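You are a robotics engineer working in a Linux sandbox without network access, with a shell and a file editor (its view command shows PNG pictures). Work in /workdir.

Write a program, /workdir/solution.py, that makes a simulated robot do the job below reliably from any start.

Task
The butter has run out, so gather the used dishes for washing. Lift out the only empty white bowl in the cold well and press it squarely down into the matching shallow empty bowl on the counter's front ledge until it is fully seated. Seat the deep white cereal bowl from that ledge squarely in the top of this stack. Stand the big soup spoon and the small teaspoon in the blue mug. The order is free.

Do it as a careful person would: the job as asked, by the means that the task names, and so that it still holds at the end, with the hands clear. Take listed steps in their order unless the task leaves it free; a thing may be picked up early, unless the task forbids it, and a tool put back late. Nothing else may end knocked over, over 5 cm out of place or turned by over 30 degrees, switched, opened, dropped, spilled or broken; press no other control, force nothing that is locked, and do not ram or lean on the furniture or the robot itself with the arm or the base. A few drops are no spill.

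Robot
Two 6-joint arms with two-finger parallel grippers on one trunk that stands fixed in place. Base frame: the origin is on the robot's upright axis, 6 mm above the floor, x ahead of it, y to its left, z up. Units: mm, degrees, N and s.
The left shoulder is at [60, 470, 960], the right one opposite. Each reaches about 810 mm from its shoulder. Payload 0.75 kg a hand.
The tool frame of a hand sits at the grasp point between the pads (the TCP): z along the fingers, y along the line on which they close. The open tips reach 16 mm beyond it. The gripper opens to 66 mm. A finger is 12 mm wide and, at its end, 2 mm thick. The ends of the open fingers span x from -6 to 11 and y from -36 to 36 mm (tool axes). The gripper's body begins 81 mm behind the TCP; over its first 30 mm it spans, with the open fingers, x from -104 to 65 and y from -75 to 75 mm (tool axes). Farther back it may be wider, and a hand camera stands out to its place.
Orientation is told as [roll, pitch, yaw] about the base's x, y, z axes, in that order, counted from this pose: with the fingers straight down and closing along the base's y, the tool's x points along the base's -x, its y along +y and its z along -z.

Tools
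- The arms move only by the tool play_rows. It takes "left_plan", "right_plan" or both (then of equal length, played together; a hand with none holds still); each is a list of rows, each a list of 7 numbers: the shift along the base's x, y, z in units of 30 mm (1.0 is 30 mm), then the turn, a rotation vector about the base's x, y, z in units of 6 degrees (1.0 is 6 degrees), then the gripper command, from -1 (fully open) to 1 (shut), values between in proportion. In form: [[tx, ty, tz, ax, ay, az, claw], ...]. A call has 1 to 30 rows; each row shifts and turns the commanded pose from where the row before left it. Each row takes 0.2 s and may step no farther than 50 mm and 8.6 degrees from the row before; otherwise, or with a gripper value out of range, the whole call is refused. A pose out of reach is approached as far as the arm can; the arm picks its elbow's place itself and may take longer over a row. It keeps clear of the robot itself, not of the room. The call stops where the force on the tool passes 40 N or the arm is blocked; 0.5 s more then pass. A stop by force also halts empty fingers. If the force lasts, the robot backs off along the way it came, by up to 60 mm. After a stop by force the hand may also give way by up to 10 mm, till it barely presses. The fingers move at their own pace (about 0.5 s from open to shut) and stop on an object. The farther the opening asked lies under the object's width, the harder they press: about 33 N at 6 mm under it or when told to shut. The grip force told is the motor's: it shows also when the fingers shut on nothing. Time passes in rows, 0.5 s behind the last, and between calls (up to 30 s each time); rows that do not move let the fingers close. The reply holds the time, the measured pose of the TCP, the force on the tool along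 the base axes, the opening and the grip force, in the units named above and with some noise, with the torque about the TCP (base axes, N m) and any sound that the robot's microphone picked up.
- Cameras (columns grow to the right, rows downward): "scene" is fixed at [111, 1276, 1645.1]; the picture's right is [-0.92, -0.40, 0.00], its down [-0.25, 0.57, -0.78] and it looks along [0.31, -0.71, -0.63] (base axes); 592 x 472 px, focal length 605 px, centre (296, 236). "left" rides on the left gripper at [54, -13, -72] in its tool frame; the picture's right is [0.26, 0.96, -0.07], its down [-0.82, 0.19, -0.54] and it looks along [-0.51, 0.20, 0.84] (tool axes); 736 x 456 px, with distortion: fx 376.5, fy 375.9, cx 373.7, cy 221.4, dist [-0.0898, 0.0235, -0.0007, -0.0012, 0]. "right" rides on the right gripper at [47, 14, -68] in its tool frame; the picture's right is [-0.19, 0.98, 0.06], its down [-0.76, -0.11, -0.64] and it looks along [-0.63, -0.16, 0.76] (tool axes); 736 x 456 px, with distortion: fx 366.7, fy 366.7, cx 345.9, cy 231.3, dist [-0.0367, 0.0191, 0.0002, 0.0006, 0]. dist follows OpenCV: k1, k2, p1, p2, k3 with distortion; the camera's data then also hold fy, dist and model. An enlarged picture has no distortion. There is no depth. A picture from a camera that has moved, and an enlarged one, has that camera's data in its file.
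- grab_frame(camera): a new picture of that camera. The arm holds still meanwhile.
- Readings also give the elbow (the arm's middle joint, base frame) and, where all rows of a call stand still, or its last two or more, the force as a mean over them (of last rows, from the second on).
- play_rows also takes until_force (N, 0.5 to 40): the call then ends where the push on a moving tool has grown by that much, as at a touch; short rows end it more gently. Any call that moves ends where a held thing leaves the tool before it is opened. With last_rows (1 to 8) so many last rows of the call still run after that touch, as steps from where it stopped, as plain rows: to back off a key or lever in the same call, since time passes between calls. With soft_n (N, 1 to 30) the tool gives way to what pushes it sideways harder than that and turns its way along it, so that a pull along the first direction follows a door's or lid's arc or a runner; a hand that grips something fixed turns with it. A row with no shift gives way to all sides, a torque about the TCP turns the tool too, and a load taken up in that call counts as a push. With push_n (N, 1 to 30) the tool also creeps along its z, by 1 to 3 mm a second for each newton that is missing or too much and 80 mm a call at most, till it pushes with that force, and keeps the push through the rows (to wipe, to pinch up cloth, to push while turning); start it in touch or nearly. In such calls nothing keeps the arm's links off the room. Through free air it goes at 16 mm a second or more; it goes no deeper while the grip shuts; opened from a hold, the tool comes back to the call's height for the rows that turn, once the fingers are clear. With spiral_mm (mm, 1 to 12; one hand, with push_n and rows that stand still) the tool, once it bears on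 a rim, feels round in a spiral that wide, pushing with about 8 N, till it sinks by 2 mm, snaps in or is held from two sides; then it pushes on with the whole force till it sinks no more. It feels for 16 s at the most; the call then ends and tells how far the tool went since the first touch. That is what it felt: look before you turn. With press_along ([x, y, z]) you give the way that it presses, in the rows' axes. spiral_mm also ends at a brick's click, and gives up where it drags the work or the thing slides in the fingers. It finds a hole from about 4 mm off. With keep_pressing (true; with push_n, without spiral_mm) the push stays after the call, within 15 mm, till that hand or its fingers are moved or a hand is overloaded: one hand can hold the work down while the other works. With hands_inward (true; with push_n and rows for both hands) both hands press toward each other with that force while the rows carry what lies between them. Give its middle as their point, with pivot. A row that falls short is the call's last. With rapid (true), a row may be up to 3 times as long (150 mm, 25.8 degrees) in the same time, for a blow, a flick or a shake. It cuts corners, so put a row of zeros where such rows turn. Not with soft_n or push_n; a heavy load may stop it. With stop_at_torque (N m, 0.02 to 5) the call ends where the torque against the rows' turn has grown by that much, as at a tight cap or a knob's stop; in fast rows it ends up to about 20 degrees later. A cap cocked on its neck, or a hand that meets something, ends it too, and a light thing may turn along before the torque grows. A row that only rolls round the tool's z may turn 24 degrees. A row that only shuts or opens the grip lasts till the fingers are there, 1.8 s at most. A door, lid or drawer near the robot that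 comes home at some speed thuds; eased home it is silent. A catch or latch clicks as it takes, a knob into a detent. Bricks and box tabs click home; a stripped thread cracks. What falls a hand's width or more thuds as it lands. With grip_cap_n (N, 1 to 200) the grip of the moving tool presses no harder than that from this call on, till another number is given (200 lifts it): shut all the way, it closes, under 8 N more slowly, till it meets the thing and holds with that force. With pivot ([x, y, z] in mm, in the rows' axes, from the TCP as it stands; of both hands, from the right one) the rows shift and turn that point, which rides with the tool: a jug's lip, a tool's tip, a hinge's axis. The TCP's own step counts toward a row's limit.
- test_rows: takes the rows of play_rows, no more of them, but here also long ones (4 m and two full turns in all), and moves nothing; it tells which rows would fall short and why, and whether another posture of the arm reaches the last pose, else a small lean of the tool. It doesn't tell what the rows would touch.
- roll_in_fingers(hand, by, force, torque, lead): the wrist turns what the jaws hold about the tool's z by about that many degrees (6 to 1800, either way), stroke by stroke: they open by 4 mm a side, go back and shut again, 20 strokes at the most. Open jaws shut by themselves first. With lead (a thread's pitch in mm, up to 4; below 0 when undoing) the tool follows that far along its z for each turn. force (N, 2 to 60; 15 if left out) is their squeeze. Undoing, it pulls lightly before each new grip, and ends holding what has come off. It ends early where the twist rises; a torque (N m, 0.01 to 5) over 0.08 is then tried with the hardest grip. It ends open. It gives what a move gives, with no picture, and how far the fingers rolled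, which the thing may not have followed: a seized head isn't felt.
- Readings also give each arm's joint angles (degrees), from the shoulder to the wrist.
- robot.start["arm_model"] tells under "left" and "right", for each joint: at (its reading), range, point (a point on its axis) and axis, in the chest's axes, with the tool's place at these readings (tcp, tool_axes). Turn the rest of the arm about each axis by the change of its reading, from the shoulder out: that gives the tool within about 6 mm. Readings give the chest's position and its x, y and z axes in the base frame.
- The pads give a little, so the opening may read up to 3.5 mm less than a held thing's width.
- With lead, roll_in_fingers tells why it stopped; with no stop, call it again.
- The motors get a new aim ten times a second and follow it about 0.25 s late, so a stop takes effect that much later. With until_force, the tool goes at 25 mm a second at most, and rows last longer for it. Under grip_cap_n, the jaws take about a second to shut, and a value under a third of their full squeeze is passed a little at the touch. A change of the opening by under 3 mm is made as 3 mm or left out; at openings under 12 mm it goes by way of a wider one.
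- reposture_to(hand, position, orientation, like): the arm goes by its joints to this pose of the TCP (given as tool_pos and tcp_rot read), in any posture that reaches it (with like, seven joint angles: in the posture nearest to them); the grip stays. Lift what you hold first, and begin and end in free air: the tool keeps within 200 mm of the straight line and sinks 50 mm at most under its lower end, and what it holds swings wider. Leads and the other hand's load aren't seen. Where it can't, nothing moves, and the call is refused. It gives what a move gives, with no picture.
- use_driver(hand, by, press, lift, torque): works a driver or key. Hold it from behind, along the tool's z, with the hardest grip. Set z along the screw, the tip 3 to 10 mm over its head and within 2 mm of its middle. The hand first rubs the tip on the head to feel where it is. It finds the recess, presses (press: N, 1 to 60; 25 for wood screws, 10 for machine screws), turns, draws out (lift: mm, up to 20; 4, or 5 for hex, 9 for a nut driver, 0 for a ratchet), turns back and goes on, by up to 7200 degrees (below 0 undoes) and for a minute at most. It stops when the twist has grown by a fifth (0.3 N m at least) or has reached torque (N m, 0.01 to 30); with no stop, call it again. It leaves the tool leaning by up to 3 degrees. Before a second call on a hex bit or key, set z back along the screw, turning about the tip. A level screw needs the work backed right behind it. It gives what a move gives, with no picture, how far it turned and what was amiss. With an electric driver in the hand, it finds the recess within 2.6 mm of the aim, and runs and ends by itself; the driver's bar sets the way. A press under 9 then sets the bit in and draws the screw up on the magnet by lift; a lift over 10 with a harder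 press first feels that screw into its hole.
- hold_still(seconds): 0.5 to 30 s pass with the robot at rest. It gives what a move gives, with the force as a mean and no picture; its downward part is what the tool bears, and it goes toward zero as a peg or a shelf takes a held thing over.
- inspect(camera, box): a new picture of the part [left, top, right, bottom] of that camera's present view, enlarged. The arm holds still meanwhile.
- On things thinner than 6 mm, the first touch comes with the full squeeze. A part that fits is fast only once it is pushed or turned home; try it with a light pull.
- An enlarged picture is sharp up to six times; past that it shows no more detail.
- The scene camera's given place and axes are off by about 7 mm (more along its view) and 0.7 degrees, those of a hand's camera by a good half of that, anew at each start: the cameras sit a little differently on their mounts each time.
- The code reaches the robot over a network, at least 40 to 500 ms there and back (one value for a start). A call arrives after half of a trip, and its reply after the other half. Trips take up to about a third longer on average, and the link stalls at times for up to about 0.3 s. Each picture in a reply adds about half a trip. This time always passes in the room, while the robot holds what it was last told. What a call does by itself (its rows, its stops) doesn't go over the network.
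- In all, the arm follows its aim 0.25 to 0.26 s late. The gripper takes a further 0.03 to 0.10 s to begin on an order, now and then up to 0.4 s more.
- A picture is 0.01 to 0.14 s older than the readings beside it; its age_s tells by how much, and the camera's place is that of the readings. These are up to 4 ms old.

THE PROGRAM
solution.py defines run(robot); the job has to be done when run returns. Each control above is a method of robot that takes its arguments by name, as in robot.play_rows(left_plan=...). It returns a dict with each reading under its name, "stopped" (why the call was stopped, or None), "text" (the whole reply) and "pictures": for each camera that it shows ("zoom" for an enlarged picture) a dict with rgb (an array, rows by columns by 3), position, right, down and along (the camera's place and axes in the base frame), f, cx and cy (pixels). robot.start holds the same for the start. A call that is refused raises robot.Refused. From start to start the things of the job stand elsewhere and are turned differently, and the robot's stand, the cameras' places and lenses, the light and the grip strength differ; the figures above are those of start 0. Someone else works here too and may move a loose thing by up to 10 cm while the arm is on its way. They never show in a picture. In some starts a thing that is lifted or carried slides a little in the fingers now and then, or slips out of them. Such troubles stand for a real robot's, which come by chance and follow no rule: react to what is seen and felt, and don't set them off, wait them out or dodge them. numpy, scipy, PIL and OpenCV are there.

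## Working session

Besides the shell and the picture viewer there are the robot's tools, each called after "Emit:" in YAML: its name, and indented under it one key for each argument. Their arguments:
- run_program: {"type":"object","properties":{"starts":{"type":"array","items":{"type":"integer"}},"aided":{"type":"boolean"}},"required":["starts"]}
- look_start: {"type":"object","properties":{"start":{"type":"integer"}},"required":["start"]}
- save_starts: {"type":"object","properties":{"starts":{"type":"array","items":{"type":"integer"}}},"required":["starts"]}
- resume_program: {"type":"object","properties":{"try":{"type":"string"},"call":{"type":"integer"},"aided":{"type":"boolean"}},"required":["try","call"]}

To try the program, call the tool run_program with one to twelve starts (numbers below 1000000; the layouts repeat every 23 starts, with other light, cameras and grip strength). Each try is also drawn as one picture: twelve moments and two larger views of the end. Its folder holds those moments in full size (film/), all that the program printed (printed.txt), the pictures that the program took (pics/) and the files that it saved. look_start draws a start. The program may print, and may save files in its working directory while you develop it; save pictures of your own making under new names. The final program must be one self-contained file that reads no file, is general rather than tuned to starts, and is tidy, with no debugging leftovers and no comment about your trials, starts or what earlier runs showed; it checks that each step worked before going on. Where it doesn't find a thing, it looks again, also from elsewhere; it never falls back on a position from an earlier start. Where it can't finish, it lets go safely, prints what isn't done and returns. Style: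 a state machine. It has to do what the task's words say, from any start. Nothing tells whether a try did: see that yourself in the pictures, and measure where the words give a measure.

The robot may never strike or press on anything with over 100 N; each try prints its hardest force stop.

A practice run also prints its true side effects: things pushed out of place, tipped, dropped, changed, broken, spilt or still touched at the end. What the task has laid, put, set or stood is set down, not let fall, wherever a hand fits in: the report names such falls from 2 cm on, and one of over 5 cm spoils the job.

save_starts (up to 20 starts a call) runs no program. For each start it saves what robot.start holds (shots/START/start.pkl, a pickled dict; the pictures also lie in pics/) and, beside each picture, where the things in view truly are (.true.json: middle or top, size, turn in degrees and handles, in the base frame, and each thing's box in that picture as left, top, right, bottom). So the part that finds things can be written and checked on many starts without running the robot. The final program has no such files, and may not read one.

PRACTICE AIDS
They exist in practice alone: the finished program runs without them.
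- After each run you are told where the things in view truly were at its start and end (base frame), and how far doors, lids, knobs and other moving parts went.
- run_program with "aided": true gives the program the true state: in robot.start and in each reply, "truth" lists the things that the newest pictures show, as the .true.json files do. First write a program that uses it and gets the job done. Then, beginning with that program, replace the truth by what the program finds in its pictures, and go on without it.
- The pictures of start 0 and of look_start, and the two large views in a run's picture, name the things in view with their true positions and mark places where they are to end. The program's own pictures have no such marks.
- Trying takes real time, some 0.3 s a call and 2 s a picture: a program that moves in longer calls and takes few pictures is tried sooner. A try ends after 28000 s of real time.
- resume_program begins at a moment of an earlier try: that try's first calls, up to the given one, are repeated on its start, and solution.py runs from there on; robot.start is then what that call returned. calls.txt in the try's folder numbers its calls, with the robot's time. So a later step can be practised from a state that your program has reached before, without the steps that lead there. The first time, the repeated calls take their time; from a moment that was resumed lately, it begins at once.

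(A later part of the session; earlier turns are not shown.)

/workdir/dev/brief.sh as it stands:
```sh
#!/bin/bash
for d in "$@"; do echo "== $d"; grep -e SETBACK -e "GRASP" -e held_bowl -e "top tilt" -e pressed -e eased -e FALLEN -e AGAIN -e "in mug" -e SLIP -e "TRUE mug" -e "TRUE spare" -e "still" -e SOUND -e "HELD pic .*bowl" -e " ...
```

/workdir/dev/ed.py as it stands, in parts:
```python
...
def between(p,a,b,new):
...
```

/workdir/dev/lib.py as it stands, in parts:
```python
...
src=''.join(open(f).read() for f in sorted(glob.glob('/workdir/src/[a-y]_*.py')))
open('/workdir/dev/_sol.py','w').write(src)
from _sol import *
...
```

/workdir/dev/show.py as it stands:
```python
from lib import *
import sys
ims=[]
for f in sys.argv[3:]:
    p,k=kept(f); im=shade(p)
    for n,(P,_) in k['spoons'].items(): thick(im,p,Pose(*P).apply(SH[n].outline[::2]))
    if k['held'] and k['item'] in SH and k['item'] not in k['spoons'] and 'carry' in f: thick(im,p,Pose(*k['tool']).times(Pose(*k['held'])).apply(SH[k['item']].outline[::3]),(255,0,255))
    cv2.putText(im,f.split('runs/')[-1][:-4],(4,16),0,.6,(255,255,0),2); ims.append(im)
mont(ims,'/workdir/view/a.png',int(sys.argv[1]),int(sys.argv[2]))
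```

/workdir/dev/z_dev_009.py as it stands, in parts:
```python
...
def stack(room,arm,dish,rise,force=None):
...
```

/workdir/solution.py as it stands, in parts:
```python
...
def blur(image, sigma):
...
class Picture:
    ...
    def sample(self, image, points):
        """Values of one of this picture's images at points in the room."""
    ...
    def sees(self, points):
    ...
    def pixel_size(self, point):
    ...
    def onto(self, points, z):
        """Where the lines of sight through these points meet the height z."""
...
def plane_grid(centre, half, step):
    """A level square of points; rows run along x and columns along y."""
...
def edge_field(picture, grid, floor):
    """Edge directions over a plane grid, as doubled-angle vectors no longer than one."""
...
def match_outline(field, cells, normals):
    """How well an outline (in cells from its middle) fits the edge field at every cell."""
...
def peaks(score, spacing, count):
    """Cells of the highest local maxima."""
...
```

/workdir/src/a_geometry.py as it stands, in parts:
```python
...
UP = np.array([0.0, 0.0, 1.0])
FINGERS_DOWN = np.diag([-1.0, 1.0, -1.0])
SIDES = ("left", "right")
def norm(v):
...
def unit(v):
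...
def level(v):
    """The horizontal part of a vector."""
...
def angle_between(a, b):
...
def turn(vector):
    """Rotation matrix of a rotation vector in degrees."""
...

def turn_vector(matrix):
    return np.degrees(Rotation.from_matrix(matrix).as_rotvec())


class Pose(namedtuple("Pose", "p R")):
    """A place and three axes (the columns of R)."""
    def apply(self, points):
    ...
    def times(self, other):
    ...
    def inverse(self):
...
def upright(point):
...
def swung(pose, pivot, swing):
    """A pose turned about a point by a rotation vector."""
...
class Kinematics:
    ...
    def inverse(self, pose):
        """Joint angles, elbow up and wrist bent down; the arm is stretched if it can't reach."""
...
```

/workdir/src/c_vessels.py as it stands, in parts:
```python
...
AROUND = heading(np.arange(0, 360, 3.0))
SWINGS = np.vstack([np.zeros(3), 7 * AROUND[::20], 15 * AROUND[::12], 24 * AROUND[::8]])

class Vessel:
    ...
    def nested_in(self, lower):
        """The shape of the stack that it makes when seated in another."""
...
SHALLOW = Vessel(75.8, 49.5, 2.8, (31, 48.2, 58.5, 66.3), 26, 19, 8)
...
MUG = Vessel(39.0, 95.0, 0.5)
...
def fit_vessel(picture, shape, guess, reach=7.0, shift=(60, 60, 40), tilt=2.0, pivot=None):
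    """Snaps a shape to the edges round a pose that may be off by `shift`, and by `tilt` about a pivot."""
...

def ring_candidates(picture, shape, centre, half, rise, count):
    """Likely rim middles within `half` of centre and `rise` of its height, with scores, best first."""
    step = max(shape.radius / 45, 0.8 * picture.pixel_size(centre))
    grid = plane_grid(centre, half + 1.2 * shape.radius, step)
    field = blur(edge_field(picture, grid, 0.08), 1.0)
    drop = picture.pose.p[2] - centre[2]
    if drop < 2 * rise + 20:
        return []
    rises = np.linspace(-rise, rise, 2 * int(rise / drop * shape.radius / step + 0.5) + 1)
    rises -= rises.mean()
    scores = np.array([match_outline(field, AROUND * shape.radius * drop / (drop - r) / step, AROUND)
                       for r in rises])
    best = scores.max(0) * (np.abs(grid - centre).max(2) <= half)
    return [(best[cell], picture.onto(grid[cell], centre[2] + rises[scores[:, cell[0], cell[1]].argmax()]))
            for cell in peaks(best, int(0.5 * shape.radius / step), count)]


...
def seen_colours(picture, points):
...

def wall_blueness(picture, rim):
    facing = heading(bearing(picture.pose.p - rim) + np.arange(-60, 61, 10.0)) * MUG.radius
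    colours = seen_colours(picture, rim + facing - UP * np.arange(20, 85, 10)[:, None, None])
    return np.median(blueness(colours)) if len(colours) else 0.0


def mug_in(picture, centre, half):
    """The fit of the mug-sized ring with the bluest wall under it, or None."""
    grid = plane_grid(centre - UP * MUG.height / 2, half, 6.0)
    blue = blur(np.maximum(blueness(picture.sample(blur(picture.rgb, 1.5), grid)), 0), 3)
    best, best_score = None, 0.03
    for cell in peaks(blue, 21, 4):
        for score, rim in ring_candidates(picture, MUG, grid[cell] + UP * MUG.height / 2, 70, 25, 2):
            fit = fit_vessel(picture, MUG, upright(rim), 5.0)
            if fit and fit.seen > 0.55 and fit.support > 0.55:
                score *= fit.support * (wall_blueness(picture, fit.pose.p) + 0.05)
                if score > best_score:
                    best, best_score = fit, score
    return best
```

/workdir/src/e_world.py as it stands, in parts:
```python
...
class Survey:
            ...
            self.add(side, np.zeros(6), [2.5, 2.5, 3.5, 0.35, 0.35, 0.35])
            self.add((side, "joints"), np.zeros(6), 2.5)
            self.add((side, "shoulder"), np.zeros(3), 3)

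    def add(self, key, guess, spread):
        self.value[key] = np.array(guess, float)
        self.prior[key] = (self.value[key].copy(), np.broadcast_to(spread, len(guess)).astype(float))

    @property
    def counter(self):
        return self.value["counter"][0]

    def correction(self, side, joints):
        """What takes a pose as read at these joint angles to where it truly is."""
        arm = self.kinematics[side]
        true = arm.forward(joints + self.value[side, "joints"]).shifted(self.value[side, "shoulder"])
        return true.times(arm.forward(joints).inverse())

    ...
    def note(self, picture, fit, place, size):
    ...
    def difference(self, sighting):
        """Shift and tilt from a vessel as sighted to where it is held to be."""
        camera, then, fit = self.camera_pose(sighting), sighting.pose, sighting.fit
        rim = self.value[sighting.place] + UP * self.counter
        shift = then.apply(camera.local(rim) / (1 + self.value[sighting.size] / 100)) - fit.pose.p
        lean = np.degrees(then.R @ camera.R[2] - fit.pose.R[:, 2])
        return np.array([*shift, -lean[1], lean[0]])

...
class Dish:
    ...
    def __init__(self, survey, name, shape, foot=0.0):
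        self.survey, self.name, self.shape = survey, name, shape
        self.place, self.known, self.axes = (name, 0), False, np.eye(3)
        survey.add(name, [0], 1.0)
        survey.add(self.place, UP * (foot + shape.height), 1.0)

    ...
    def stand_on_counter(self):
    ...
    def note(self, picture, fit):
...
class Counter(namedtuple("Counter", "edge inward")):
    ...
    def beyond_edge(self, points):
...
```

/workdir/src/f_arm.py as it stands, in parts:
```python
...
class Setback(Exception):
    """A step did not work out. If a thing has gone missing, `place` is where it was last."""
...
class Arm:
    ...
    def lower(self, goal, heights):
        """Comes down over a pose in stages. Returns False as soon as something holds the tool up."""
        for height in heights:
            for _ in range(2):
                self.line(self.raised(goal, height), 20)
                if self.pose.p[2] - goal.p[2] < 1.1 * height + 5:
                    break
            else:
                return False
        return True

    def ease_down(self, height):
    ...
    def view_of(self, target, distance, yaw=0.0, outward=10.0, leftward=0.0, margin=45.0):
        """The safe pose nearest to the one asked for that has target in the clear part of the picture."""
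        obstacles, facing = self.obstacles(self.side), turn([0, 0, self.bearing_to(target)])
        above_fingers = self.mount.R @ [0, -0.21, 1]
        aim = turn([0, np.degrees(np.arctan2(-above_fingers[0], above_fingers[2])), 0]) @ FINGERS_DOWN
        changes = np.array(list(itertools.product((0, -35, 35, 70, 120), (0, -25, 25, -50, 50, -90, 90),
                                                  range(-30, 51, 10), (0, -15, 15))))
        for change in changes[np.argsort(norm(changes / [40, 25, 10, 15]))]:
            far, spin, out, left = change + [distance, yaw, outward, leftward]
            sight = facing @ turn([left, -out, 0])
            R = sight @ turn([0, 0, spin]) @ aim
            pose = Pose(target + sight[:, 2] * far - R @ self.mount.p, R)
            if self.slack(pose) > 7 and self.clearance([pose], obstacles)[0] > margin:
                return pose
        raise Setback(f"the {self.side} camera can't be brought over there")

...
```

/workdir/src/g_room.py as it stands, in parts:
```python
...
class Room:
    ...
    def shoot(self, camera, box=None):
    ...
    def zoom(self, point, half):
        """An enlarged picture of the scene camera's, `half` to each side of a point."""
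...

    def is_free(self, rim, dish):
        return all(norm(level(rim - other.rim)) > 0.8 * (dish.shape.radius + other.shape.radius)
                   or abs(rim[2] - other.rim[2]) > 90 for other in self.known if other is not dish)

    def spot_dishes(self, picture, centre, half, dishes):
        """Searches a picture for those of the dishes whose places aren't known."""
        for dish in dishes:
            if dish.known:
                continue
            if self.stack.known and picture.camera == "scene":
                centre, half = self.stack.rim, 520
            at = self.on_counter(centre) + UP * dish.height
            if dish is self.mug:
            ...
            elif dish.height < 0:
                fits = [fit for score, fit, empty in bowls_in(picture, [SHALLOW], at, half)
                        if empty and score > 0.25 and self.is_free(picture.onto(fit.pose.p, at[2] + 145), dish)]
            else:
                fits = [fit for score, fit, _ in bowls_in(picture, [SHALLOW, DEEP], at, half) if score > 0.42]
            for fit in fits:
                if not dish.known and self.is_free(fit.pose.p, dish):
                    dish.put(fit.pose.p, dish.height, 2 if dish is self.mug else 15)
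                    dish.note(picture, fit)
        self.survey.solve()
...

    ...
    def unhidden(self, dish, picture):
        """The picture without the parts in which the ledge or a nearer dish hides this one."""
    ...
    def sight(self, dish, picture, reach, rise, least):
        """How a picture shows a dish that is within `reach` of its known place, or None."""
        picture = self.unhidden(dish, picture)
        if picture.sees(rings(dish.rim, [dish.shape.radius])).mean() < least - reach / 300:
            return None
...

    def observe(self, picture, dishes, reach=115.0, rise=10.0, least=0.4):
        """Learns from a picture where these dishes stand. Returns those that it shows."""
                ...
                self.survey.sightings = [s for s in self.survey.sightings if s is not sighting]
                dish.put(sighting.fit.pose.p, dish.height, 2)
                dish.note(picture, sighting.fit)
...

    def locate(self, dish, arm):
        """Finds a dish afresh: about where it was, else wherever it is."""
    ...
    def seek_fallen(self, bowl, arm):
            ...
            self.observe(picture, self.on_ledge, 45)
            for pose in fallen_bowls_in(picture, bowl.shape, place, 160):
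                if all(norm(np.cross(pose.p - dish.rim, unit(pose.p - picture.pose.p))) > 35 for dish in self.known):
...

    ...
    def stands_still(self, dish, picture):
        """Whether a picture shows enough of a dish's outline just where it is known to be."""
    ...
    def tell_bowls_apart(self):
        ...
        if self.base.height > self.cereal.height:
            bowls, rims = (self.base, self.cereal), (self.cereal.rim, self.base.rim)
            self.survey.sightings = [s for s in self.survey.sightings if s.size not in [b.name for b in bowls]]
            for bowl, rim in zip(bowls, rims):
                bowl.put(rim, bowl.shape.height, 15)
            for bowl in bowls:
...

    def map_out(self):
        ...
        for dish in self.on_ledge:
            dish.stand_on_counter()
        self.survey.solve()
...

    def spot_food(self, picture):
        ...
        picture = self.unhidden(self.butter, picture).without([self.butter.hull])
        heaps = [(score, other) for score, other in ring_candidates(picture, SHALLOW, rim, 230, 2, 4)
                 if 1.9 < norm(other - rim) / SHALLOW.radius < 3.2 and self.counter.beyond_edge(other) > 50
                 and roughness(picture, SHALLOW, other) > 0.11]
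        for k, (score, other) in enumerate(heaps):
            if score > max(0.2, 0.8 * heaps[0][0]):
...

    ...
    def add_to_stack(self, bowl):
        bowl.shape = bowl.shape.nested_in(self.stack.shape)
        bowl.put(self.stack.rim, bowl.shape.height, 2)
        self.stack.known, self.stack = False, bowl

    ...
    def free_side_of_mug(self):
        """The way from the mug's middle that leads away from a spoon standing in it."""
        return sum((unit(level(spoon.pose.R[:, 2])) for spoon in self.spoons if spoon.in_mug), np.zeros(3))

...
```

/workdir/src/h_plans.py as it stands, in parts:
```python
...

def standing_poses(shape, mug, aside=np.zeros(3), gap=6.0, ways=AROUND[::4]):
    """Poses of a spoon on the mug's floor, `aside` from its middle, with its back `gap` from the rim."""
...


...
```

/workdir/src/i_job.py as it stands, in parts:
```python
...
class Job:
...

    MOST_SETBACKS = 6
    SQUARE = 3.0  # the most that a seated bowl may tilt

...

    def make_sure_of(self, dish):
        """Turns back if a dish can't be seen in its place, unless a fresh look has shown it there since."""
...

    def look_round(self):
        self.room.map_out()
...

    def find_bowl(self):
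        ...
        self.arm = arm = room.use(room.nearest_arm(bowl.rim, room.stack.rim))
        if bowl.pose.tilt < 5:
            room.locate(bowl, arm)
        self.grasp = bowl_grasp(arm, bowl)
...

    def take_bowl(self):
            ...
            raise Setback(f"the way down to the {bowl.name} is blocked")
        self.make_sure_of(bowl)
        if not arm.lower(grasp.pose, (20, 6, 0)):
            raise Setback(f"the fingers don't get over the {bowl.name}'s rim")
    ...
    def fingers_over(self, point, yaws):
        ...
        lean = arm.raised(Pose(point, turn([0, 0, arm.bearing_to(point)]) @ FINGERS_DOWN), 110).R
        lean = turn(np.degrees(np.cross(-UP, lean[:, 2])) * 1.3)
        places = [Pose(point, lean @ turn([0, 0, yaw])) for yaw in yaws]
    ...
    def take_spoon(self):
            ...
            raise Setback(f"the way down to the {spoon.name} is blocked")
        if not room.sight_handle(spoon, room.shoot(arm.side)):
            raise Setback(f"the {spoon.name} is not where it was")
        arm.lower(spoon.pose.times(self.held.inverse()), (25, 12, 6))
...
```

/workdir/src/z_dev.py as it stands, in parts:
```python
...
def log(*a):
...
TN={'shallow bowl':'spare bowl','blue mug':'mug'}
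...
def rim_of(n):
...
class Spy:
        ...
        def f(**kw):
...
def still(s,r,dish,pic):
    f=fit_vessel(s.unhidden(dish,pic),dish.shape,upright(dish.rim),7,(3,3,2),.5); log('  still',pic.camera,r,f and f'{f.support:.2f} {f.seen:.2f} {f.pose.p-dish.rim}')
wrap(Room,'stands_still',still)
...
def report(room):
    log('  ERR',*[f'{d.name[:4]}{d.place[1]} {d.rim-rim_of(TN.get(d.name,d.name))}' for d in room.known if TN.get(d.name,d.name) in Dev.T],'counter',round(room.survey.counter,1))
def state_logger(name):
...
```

```bash
cd /workdir && dev/brief.sh 015_start{1,15,17,21} | sed 's/HELD pic [a-z]* bowl//g; s/stack seen True//g; s/still scene True[^;]*;//g; s/TRUE spare bowl [^m]*//g'; sed -n '/STATE find_spoon teaspoon/,$p' runs/015_start10/log.txt | grep -e quality -e SETBACK -e "spoons ." | head -22 | tr '\n' ';'; grep -e "TRUE butter" -e SLIP runs/015_start1/log.txt | cut -c1-150; cd dev; python show.py 3 520 $(ls ../runs/015_start10/*find_spoon_r*pkl | sed -n 3,8p)
```

```text
== 015_start1

 GRASP right 24 clear 36 [ 639.4 -243.1 803.4] turns [19.1 -9.8] ;  gap 0.0 SLIP;
SETBACK Setback('the right hand has lost its hold'); FALLEN True [ 651.4 -263.7 793.4] 13.2 {'name': 'butter bowl', 'centre': [645.0, -275.0, 792.0], 'size': [147;
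 GRASP right 25 clear 28 [ 654.3 -192. 806.6] turns [23.6 -2.3] ; still scene False 0.38 1.00 [-2.1 -4.1 -2.2]; still right False 0.27 0.41 [-1.6 0.4 -1. ];
SETBACK Setback('the butter bowl is not seen where it was');
 GRASP right 25 clear 28 [ 654.3 -192. 806.6] turns [23.6 -2.3] ;  gap 0.0 SLIP;
SETBACK Setback('the right hand has lost its hold'); FALLEN True [ 645.5 -282.7 795.8] 0.0 {'name': 'butter bowl', 'centre': [641.0, -295.0, 783.0], 'size': [147.;
 GRASP right 24 clear 30 [ 648.8 -225.7 795.2] turns [15.6 -0.5] ; still scene False 0.32 0.95 [-1.7 4. 1.5]; still right False 0.09 0.44 [2.3 1.7 1. ];
SETBACK Setback('the butter bowl is not seen where it was');
 GRASP right 24 clear 30 [ 651.2 -225.5 802. ] turns [16.8 -1.5] ;   [ 4.2 -9.1 1.5] tilt 0.7 6; held_bowl (([-4.8, 5.8, -2. ]), (5.8)) ; moved [-4. 2. 0.] yaw -100.0 tilt 0 z [893.0, 942.0]; top tilt [ 0.6 -1.8] true 1; pressed 18 at 0.7; top tilt [-0.4 -1.2] true 1;
 GRASP right 33 clear 40 [396.7 -76.9 956. ] turns [0. 0.] ;   [ 3.3 -0.8 -4.6] tilt 0.5 1; held_bowl (([-2.4, -3.1, 1.3]), (0.3)) ; top tilt [-0.6 0.1] true 1; pressed 18 at 3.1; top tilt [-0.1 0.7] true 0;
 GRASP right 38 clear 30 [ 291.7 -587. 912.6] turns [-0. 0.] relay [ 274.1 -536.5 896.7]; gap 6.0 ;
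 GRASP right 66 clear 29 [ 279.3 -507.2 915.6] turns [-0. -0.] ; gap 6.8 ; in mug right True teaspoon err [3.4 0.6 3.1] yaw 3.4;
 GRASP right 54 clear 28 [ 369.1 -760.5 914. ] turns [-0. -0.] ; gap 8.6 ; in mug right True soup spoon err [-9.1 -0.2 0. ] yaw -1.5;
== 015_start15

 GRASP left 29 clear 21 [640.1 332.9 818.8] turns [ 0.2 -0. ] ;  gap 4.4 ;  [-9.2 -4.4 5.3] tilt 0.2 3; held_bowl (([ 6.5, 1. , -2.1]), (2.6)) ; moved [-7. 3. 0.] yaw 108.0 tilt 0 z [908.0, 958.0]; top tilt [ 4. -2.] true 4; eased -0.1 [ 3.4 -1.2 8.5]; top tilt [ 1.5 -0.3] true 1; pressed 18 at -2.8; top tilt [0. 0.6] true 1;
 GRASP left 33 clear 46 [528.6 390.2 971.7] turns [0. 0.] ;  gap 3.2 ;  [-4.1 3.9 -8.2] tilt 0.1 1; held_bowl (([ 4.5, -1.2, 0.9]), (0.6)) ; top tilt [-0.2 0.3] true 0; pressed 18 at -0.2; top tilt [-0.2 0.4] true 0;
 GRASP right 48 clear 28 [ 484.2 -187. 928.7] turns [ 0. -0.] ; gap 6.4 ; in mug right True teaspoon err [-2.7 1.1 -3. ] yaw -4.7;
 GRASP right 64 clear 41 [ 404.6 -137.1 932. ] turns [ 0. -0.] ; gap 8.4 ; in mug right True soup spoon err [-4.8 -1.1 0.4] yaw 0.8;
== 015_start17

 GRASP left 26 clear 24 [669.5 470.5 819.7] turns [ 9.4 -1.1] ;  gap 6.6 ;  [-0.2 -4.2 -4.6] tilt 0.5 4; held_bowl (([1.8, 2.5, 1.1]), (4.7)) ; moved [-7. 5. 0.] yaw -10.0 tilt 0 z [903.0, 952.0]; top tilt [ 1.9 -2.5] true 3; eased -0.5 [1.1 1.2 7.4]; top tilt [ 0.2 -0.1] true 0; pressed 18 at -0.7; top tilt [ 0.2 -0.3] true 0;
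 GRASP left 32 clear 35 [543.9 547.6 964.8] turns [0. 0.] ;   [-7.7 2.1 -1.9] tilt 0.2 2; held_bowl (([ 3.7, -2.3, 0.6]), (2.1)) ; top tilt [ 0.2 -0.3] true 0; pressed 18 at 3.2; top tilt [ 0. -0.3] true 0;
 GRASP left 62 clear 35 [327.3 211.9 926.6] turns [ 0. -0.] ; gap 6.6 ; in mug left False teaspoon err [-6.2 -4.2 9. ] yaw -1.0; in mug left True teaspoon err [-1.1 -3.8 -0.4] yaw 4.5;
 GRASP right 41 clear 73 [335.7 -35.1 925.3] turns [-0. 0.] relay [316.5 9.9 909.1]; gap 5.4 ;
 GRASP left 56 clear 75 [311. -16.2 925.3] turns [0. 0.] ; gap 8.7 ; in mug left True soup spoon err [-5.6 -2.2 2.6] yaw 1.5;
== 015_start21

 GRASP left 26 clear 26 [628.5 701.9 811.4] turns [2.8 0.3] ;  gap 3.6 ;  [ 3.3 -9.3 1.4] tilt 0.4 1; held_bowl (([-3.9, 0.1, -0.5]), (1.6)) ; moved [-9. 2. 0.] yaw -176.0 tilt 0 z [896.0, 946.0]; top tilt [ 4.1 -2. ] true 4; eased 0.4 [1.8 1.6 7.7]; top tilt [ 1.4 -0.5] true 1; pressed 18 at -1.6; top tilt [ 1.1 -0.6] true 1;
 GRASP left 32 clear 38 [438.5 777.3 958.5] turns [0. 0.] ;  gap 9.8 ;  [-10.6 1.2 -2. ] tilt 0.0 1; held_bowl (([ 6.1, -0.7, -0.6]), (0.4)) ; top tilt [ 0.4 -0.8] true 0; pressed 18 at 1.4; top tilt [ 0.2 -0.8] true 0;
 GRASP left 55 clear 89 [529.4 184. 916. ] turns [-0. 0.] ; gap 6.2 ; in mug left True teaspoon err [-1.1 -4.3 -0.6] yaw 0.5;
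 GRASP left 38 clear 38 [349. 450.9 916.1] turns [0. 0.] relay [320.2 388.1 899.7]; gap 5.6 ;
 GRASP left 65 clear 33 [327.2 345.8 914.8] turns [-0. 0.] ; gap 8.5 ; in mug left True soup spoon err [ 1.2 0. -0.1] yaw 1.6;
    quality 140 [0.27, 0.14, 0.11];    quality 177 [0.17, 0.14, 0.1];    quality 140 [0.26, 0.26, 0.19];    quality 177 [0.61, 0.2, 0.13];  spoons soup spoon err [-2.5 -2.3  2.6] yaw 1.0;    quality 140 [0.19, 0.15, 0.12];    quality 140 [0.18, 0.13, 0.13];    quality 140 [0.63, 0.31, 0.17];  spoons teaspoon err [-1.2  0.9  2.9] yaw 0.7;    quality 140 [0.6];  spoons teaspoon err [-1.   1.   3.1] yaw 0.7;SETBACK Setback('the teaspoon is not where it was');    quality 140 [0.55];  spoons teaspoon err [-1.   0.9  3.1] yaw 0.8;SETBACK Setback('the teaspoon is not where it was');    quality 140 [0.58];  spoons teaspoon err [-1.1  0.9  3.1] yaw 0.7;SETBACK Setback('the teaspoon is not where it was');    quality 140 [0.64];  spoons teaspoon err [-1.1  0.8  3.1] yaw 0.7;SETBACK Setback('the teaspoon is not where it was');    quality 140 [0.62];     play 32 r 7  at [ 642.2 -241.6  931.2] err [1.5 2.1 6.6] [ 0.1 -0.3  0.5] F [9.4 4.8 3.1] bend 17 gap 0.0 SLIP
  TRUE butter bowl [645.0, -275.0, 792.0] moved [40. 31.  9.] yaw -74.0 tilt 15 z [743.0, 841.0]
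  TRUE butter bowl [644.0, -278.0, 793.0] moved [ 0. -2.  1.] yaw -76.0 tilt 13 z [748.0, 837.0]
     play 56 r 3  at [ 651.5 -192.5  822.2] err [-3.2 -1.2 -8.6] [-0.5  1.1  0. ] F [ 0.7  0.  -9.2] bend 30 gap 0.0 SLIP
  TRUE butter bowl [641.0, -295.0, 783.0] moved [ -3. -17. -10.] yaw -79.0 tilt 0 z [759.0, 808.0]
  TRUE butter bowl [371.0, -322.0, 991.0] moved [-270.  -27.  208.] yaw -48.0 tilt 6 z [958.0, 1025.0]
  TRUE butter bowl [371.0, -326.0, 927.0] moved [  0.  -4. -64.] yaw -42.0 tilt 1 z [900.0, 954.0]
```

View /workdir/view/a.png

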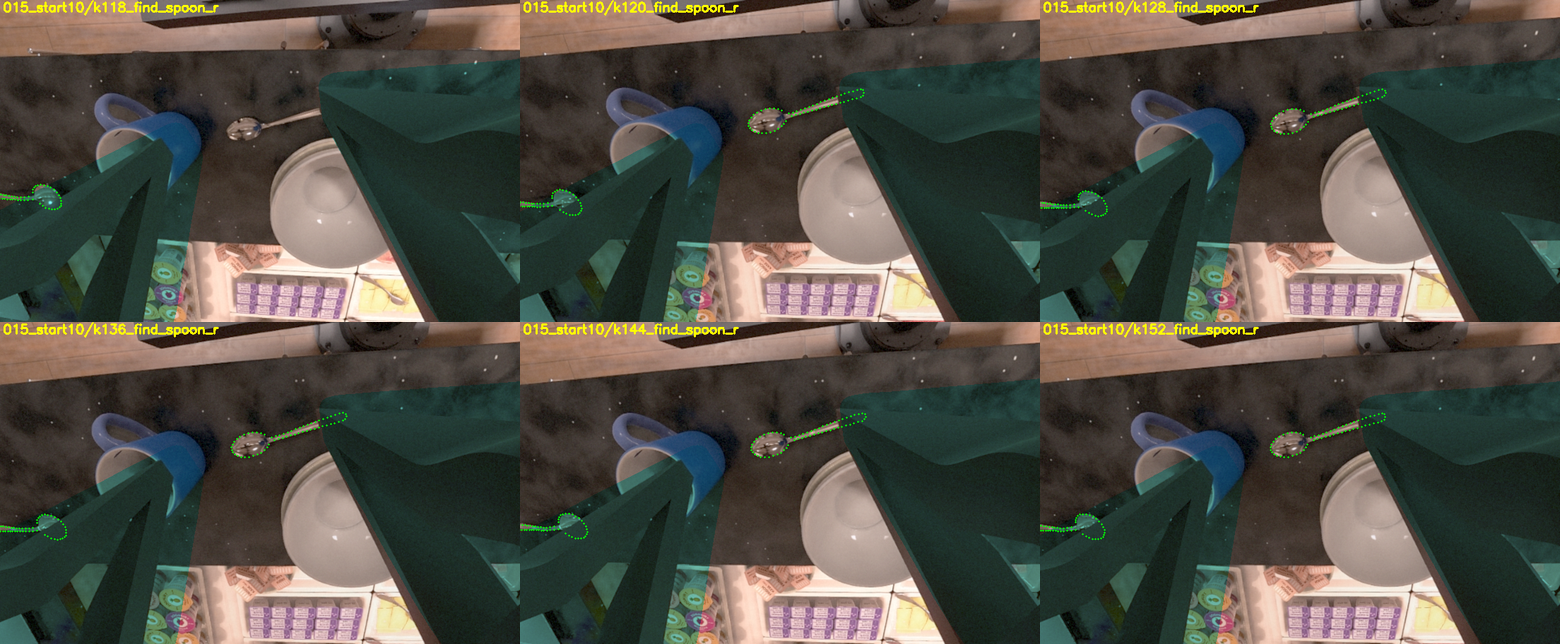

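```bash
cd /workdir && grep GRASP runs/015_start10/log.txt | sed -n 3,4p | cut -c1-170; ls runs/015_start1/k0[2-8]*pkl | xargs -n1 basename | tr '\n' ' '; cd dev; python show.py 4 420 $(ls ../runs/015_start10/*take_spoon_r*pkl | sed -n 1p) $(ls ../runs/015_start1/k0[3-8]*pkl | head -11)
```

```text
  GRASP right 15 clear 21 [ 306.5 -424.   914.7] fingers [ 0.   0.5 -0.8] q [ 12.5 -31.7 155.1  -5.5  25.  -88.2] turns [-0. -0.] relay [ 333.2 -237.6  901.1]
  GRASP right 15 clear 21 [ 306.3 -423.9  914.7] fingers [ 0.   0.5 -0.8] q [ 12.5 -31.8 155.1  -5.4  25.  -88.4] turns [-0. -0.] relay [ 333.1 -237.4  901.1]
k020_find_bowl_r.pkl k025_take_bowl_s.pkl k036_find_bowl_s.pkl k041_take_bowl_s.pkl k042_take_bowl_r.pkl k051_take_bowl_s.pkl k062_find_bowl_s.pkl k064_find_bowl_r.pkl k069_take_bowl_s.pkl k070_take_bowl_r.pkl k076_find_bowl_r.pkl k081_take_bowl_s.pkl 
```

View /workdir/view/a.png

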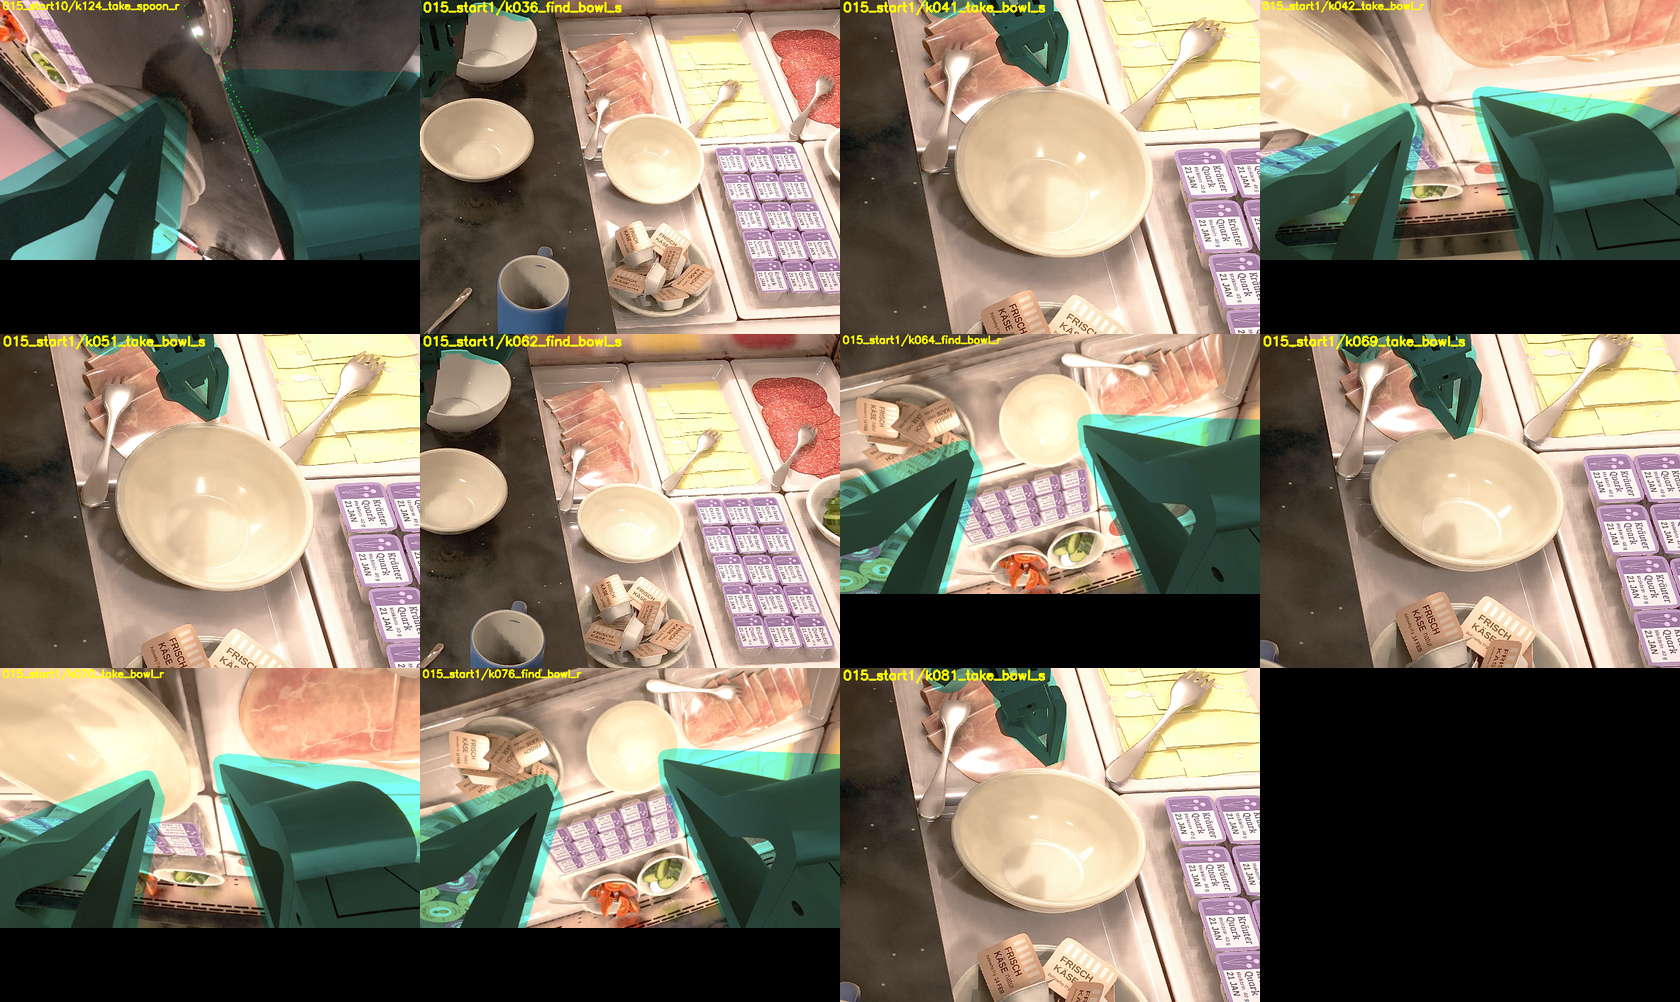

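```bash
cd /workdir && rm -rf src_015 && cp -r src src_015 && cat > /tmp/e.py <<'EOF'
import sys; sys.path.insert(0,'/workdir/dev'); from ed import *
sub('a_geometry.py','''def turn_vector(matrix):''','''def swing_between(a, b):
    """The rotation vector of the shortest turn from one direction to another."""
    return unit(np.cross(a, b)) * angle_between(a, b)


def turn_vector(matrix):''')
sub('a_geometry.py','''FINGERS_DOWN =''','''ZERO = np.zeros(3)
FINGERS_DOWN =''')
between('c_vessels.py','def ring_candidates','def wall_blueness','''def ring_candidates(picture, shape, centre, half, rise, count, swing=ZERO):
    """Scores and poses of likely rims within `half` of centre and `rise` of its plane, the best first.

    The plane is level, but for the rotation vector `swing`.
    """
    picture = copy.copy(picture)
    picture.pose = swung(picture.pose, centre, -swing)
    step = max(shape.radius / 45, 0.8 * picture.pixel_size(centre))
    grid = plane_grid(centre, half + 1.2 * shape.radius, step)
    field = blur(edge_field(picture, grid, 0.08), 1.0)
    drop = picture.pose.p[2] - centre[2]
    if drop < 2 * rise + 20:
        return []
    rises = np.linspace(-rise, rise, 2 * int(rise / drop * shape.radius / step + 0.5) + 1)
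    rises -= rises.mean()
    scores = np.array([match_outline(field, AROUND * shape.radius * drop / (drop - r) / step, AROUND)
                       for r in rises])
    best, heights = scores.max(0) * (np.abs(grid - centre).max(2) <= half), centre[2] + rises[scores.argmax(0)]
    return [(best[cell], swung(upright(picture.onto(grid[cell], heights[cell])), centre, swing))
            for cell in peaks(best, int(0.5 * shape.radius / step), count)]


def is_empty(picture, shape, pose):
    """Whether a bowl's inside looks plain rather than patchy."""
    points = pose.apply(np.linspace(0.1, 0.85, 12)[:, None, None] * shape.radius * AROUND)
    shade, seen = np.log(picture.sample(picture.rgb, points) + 8), picture.sees(points)
    pairs = seen & np.roll(seen, 4, 1)
    return pairs.any() and np.abs(shade - np.roll(shade, 4, 1))[pairs].mean() < 0.11


def bowls_in(picture, shapes, centre, half):
    """Scores and fits of bowls with rims at about the height of centre, the best first."""
    found = []
    for score, pose in ring_candidates(picture, shapes[0], centre, half, 30, 8):
        fits = [fit_vessel(picture, shape, pose) for shape in shapes if score > 0.25]
        fit = max(filter(None, fits), key=lambda f: f.support, default=None)
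        if fit and fit.seen > 0.55 and abs(fit.pose.p[2] - centre[2]) < 60:
            found.append((score / fit.seen * (1 + fit.support) / 2, fit))
    return sorted(found, key=lambda entry: -entry[0])


def fallen_bowls_in(picture, shape, centre, half):
    """Yields the fits of empty bowls round centre, however they lie; the level ones come first."""
    for swing in SWINGS:
        for _, pose in ring_candidates(picture, shape, centre, half, 55, 4, swing):
            fit = fit_vessel(picture, shape, pose, 9, tilt=8)
            if fit and fit.seen > 0.55 and fit.support > 0.7 and is_empty(picture, shape, fit.pose):
                yield fit


''')
sub('c_vessels.py','''    colours = seen_colours(picture, rim + facing - UP * np.arange(20, 85, 10)[:, None, None])
''','''    points = rim + facing - UP * np.arange(20, 85, 10)[:, None, None]
    colours = picture.sample(picture.rgb, points)[picture.sees(points)]
''')
sub('c_vessels.py','''for score, rim in ring_candidates(picture, MUG''','''for score, pose in ring_candidates(picture, MUG''')
sub('c_vessels.py','fit_vessel(picture, MUG, upright(rim), 5.0)','fit_vessel(picture, MUG, pose, 5.0)')
sub('c_vessels.py','np.vstack([np.zeros(3), 7','np.vstack([ZERO, 7')
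sub('e_world.py','''    def correction(self, side''','''    def pose_of(self, place):
        """A place is a rim's middle over the counter, and its swing about the two level axes."""
        return Pose(self.value[place][:3] + UP * self.counter, turn([*self.value[place][3:], 0]))

    def correction(self, side''')
between('e_world.py','        rim = self.value[sighting.place]','        return np.array([*shift','''        vessel = camera.inverse().times(self.pose_of(sighting.place))
        shift = then.apply(vessel.p / (1 + self.value[sighting.size] / 100)) - fit.pose.p
        lean = np.degrees(then.R @ vessel.R[:, 2] - fit.pose.R[:, 2])
''')
between('e_world.py','        self.place, self.known, self.axes = (name, 0)','    @property\n    def hull','''        self.place, self.known, self.fallen = (name, 0), False, False
        survey.add(name, [0], 1.0)
        self.expect(upright(ZERO), foot + shape.height, 1.0)

    def expect(self, pose, height, spread):
        """Takes the rim to be about there, `height` over the counter give or take `spread`, and level.

        For a fallen dish, neither its height nor its tilt is taken for granted.
        """
        swing = swing_between(UP, pose.R[:, 2]) * self.fallen
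        spreads = (20, 8, 8) if self.fallen else (spread, 0.01, 0.01)
        self.survey.add(self.place, [*pose.p[:2], height, *swing[:2]], [100, 100, *spreads])

    def put(self, pose, height, spread):
        """Starts on a new place."""
        self.place, self.known = (self.name, self.place[1] + 1), True
        self.expect(pose, height, spread)

    @property
    def height(self):
        return self.survey.value[self.place][2]

    @property
    def pose(self):
        return self.survey.pose_of(self.place)

    @property
    def rim(self):
        return self.pose.p

''')
between('f_arm.py','        above_fingers = ','        changes = ','''        above_fingers = FINGERS_DOWN @ self.mount.R @ [0, -0.25, 1]
        aim = turn(swing_between(above_fingers, -UP)) @ FINGERS_DOWN
''')
sub('g_room.py','''                fits = [fit for score, fit, empty in bowls_in(picture, [SHALLOW], at, half)
                        if empty and score > 0.25 and self.is_free(picture.onto(fit.pose.p, at[2] + 145), dish)]''','''                fits = [fit for score, fit in bowls_in(picture, [SHALLOW], at, half)
                        if score > 0.25 and is_empty(picture, SHALLOW, fit.pose)
                        and self.is_free(picture.onto(fit.pose.p, at[2] + 145), dish)]''')
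sub('g_room.py','for score, fit, _ in bowls_in','for score, fit in bowls_in')
sub('g_room.py','dish.put(fit.pose.p, dish.height','dish.put(fit.pose, dish.height')
between('g_room.py','        picture = self.unhidden(dish, picture)\n        if picture.sees(rings','    def observe','''        picture, swing = self.unhidden(dish, picture), turn_vector(dish.pose.R)
        if picture.sees(dish.pose.apply(AROUND * dish.shape.radius)).mean() < least - reach / 300:
            return None
        rise, tilt = (30, 5) if dish.fallen else (rise, 2)
        for score, pose in ring_candidates(picture, dish.shape, dish.rim, reach, rise, 3, swing):
            fit = fit_vessel(picture, dish.shape, pose, shift=(60, 60, rise), tilt=tilt)
            if not (fit and fit.seen > least and self.is_free(fit.pose.p, dish)
                    and abs(fit.pose.p[2] - dish.rim[2]) < 2 * rise + 10):
                continue
            if dish is self.mug and norm(pose.p - dish.rim) > 45 and wall_blueness(picture, pose.p) < 0.03:
                continue
            if dish.height > 0 and fit.support > 0.65:
                return fit
            if dish.height < 0 and fit.support + score / fit.seen > 0.85 and is_empty(picture, dish.shape, fit.pose):
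                return fit
        return None

''')
sub('g_room.py','dish.put(sighting.fit.pose.p, dish.height, 2)','dish.put(sighting.fit.pose, dish.height, 2)')
between('g_room.py','            for pose in fallen_bowls_in','        return False\n\n    def sight_line','''            for fit in fallen_bowls_in(picture, bowl.shape, place, 160):
                rim = fit.pose.p
                if all(norm(np.cross(rim - dish.rim, unit(rim - picture.pose.p))) > 35 for dish in self.known):
                    bowl.fallen = True
                    bowl.put(fit.pose, rim[2] - self.survey.counter, 20)
                    bowl.note(picture, fit)
                    self.observe(self.zoom(rim, 130), [bowl], 30)
                    return True
''')
sub('g_room.py','''            bowls, rims = (self.base, self.cereal), (self.cereal.rim, self.base.rim)''','''            bowls, poses = (self.base, self.cereal), (self.cereal.pose, self.base.pose)''')
sub('g_room.py','''            for bowl, rim in zip(bowls, rims):
                bowl.put(rim, ''','''            for bowl, pose in zip(bowls, poses):
                bowl.put(pose, ''')
sub('g_room.py','dish.stand_on_counter()','dish.expect(dish.pose, dish.shape.height, 0.7)')
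between('g_room.py','        heaps = [(score, other)','        for k, (score, other)','''        heaps = [(score, other.p) for score, other in ring_candidates(picture, SHALLOW, rim, 230, 2, 4)
                 if 1.9 < norm(other.p - rim) / SHALLOW.radius < 3.2 and self.counter.beyond_edge(other.p) > 50
                 and not is_empty(picture, SHALLOW, other)]
''')
sub('g_room.py','''        bowl.shape = bowl.shape.nested_in(self.stack.shape)
        bowl.put(self.stack.rim, ''','''        bowl.shape, bowl.fallen = bowl.shape.nested_in(self.stack.shape), False
        bowl.put(self.stack.pose, ''')
sub('g_room.py','if spoon.in_mug), np.zeros(3))','if spoon.in_mug), ZERO)')
sub('g_room.py','''    def is_free(self, rim, dish):
        return all(norm(level(rim - other.rim)) > 0.8 * (dish.shape.radius + other.shape.radius)
                   or abs(rim[2] - other.rim[2]) > 90 for other in self.known if other is not dish)
''','''    def is_free(self, rim, dish):
        """Whether no other dish is known to be where this one would have its rim."""
        share = 0.25 if dish.fallen else 0.8
        return all(norm(level(rim - other.rim)) > share * (dish.shape.radius + other.shape.radius)
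                   or abs(rim[2] - other.rim[2]) > 90 for other in self.known if other is not dish)
''')
sub('h_plans.py','aside=np.zeros(3)','aside=ZERO')
between('i_job.py','    def make_sure_of','    def look_round','''    def doubt(self, place):
        """Turns back for a fresh look at the thing in work, unless one has already shown it in this place."""
        if all(norm(place - other) > 8 for other in self.doubted):
            self.doubted.append(place)
            raise Setback(f"the {self.item.name} is not seen where it was")

''')
sub('i_job.py','''        self.make_sure_of(bowl)
''','''        if not (room.stands_still(bowl, room.zoom(bowl.rim, 130)) or room.stands_still(bowl, room.shoot(arm.side))):
            self.doubt(bowl.rim)
''')
sub('i_job.py','''        if bowl.pose.tilt < 5:
            room.locate(bowl, arm)''','''        room.locate(bowl, arm)''')
sub('i_job.py','''room.shoot(arm.side)):
            raise Setback(f"the {spoon.name} is not where it was")''','''room.shoot(arm.side)):
            self.doubt(spoon.pose.p)''')
sub('i_job.py','turn(np.degrees(np.cross(-UP, lean[:, 2])) * 1.3)','turn(1.3 * swing_between(-UP, lean[:, 2]))')
sub('i_job.py','MOST_SETBACKS = 6','MOST_SETBACKS = 8')
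sub('z_dev.py','dish.shape,upright(dish.rim),7','dish.shape,dish.pose,7')
sub('z_dev.py',"{d.rim-rim_of(TN.get(d.name,d.name))}'","{d.rim-rim_of(TN.get(d.name,d.name))}'+(f' FALLEN centre {d.pose.apply([0,0,-d.shape.height/2])} tilt {d.pose.tilt:.0f}' if d.fallen else '')")
EOF
python /tmp/e.py && ./build.sh; grep -n "roughness\|rings(\|seen_colours\|\.axes" solution.py
```

```text
1989 solution.py
```

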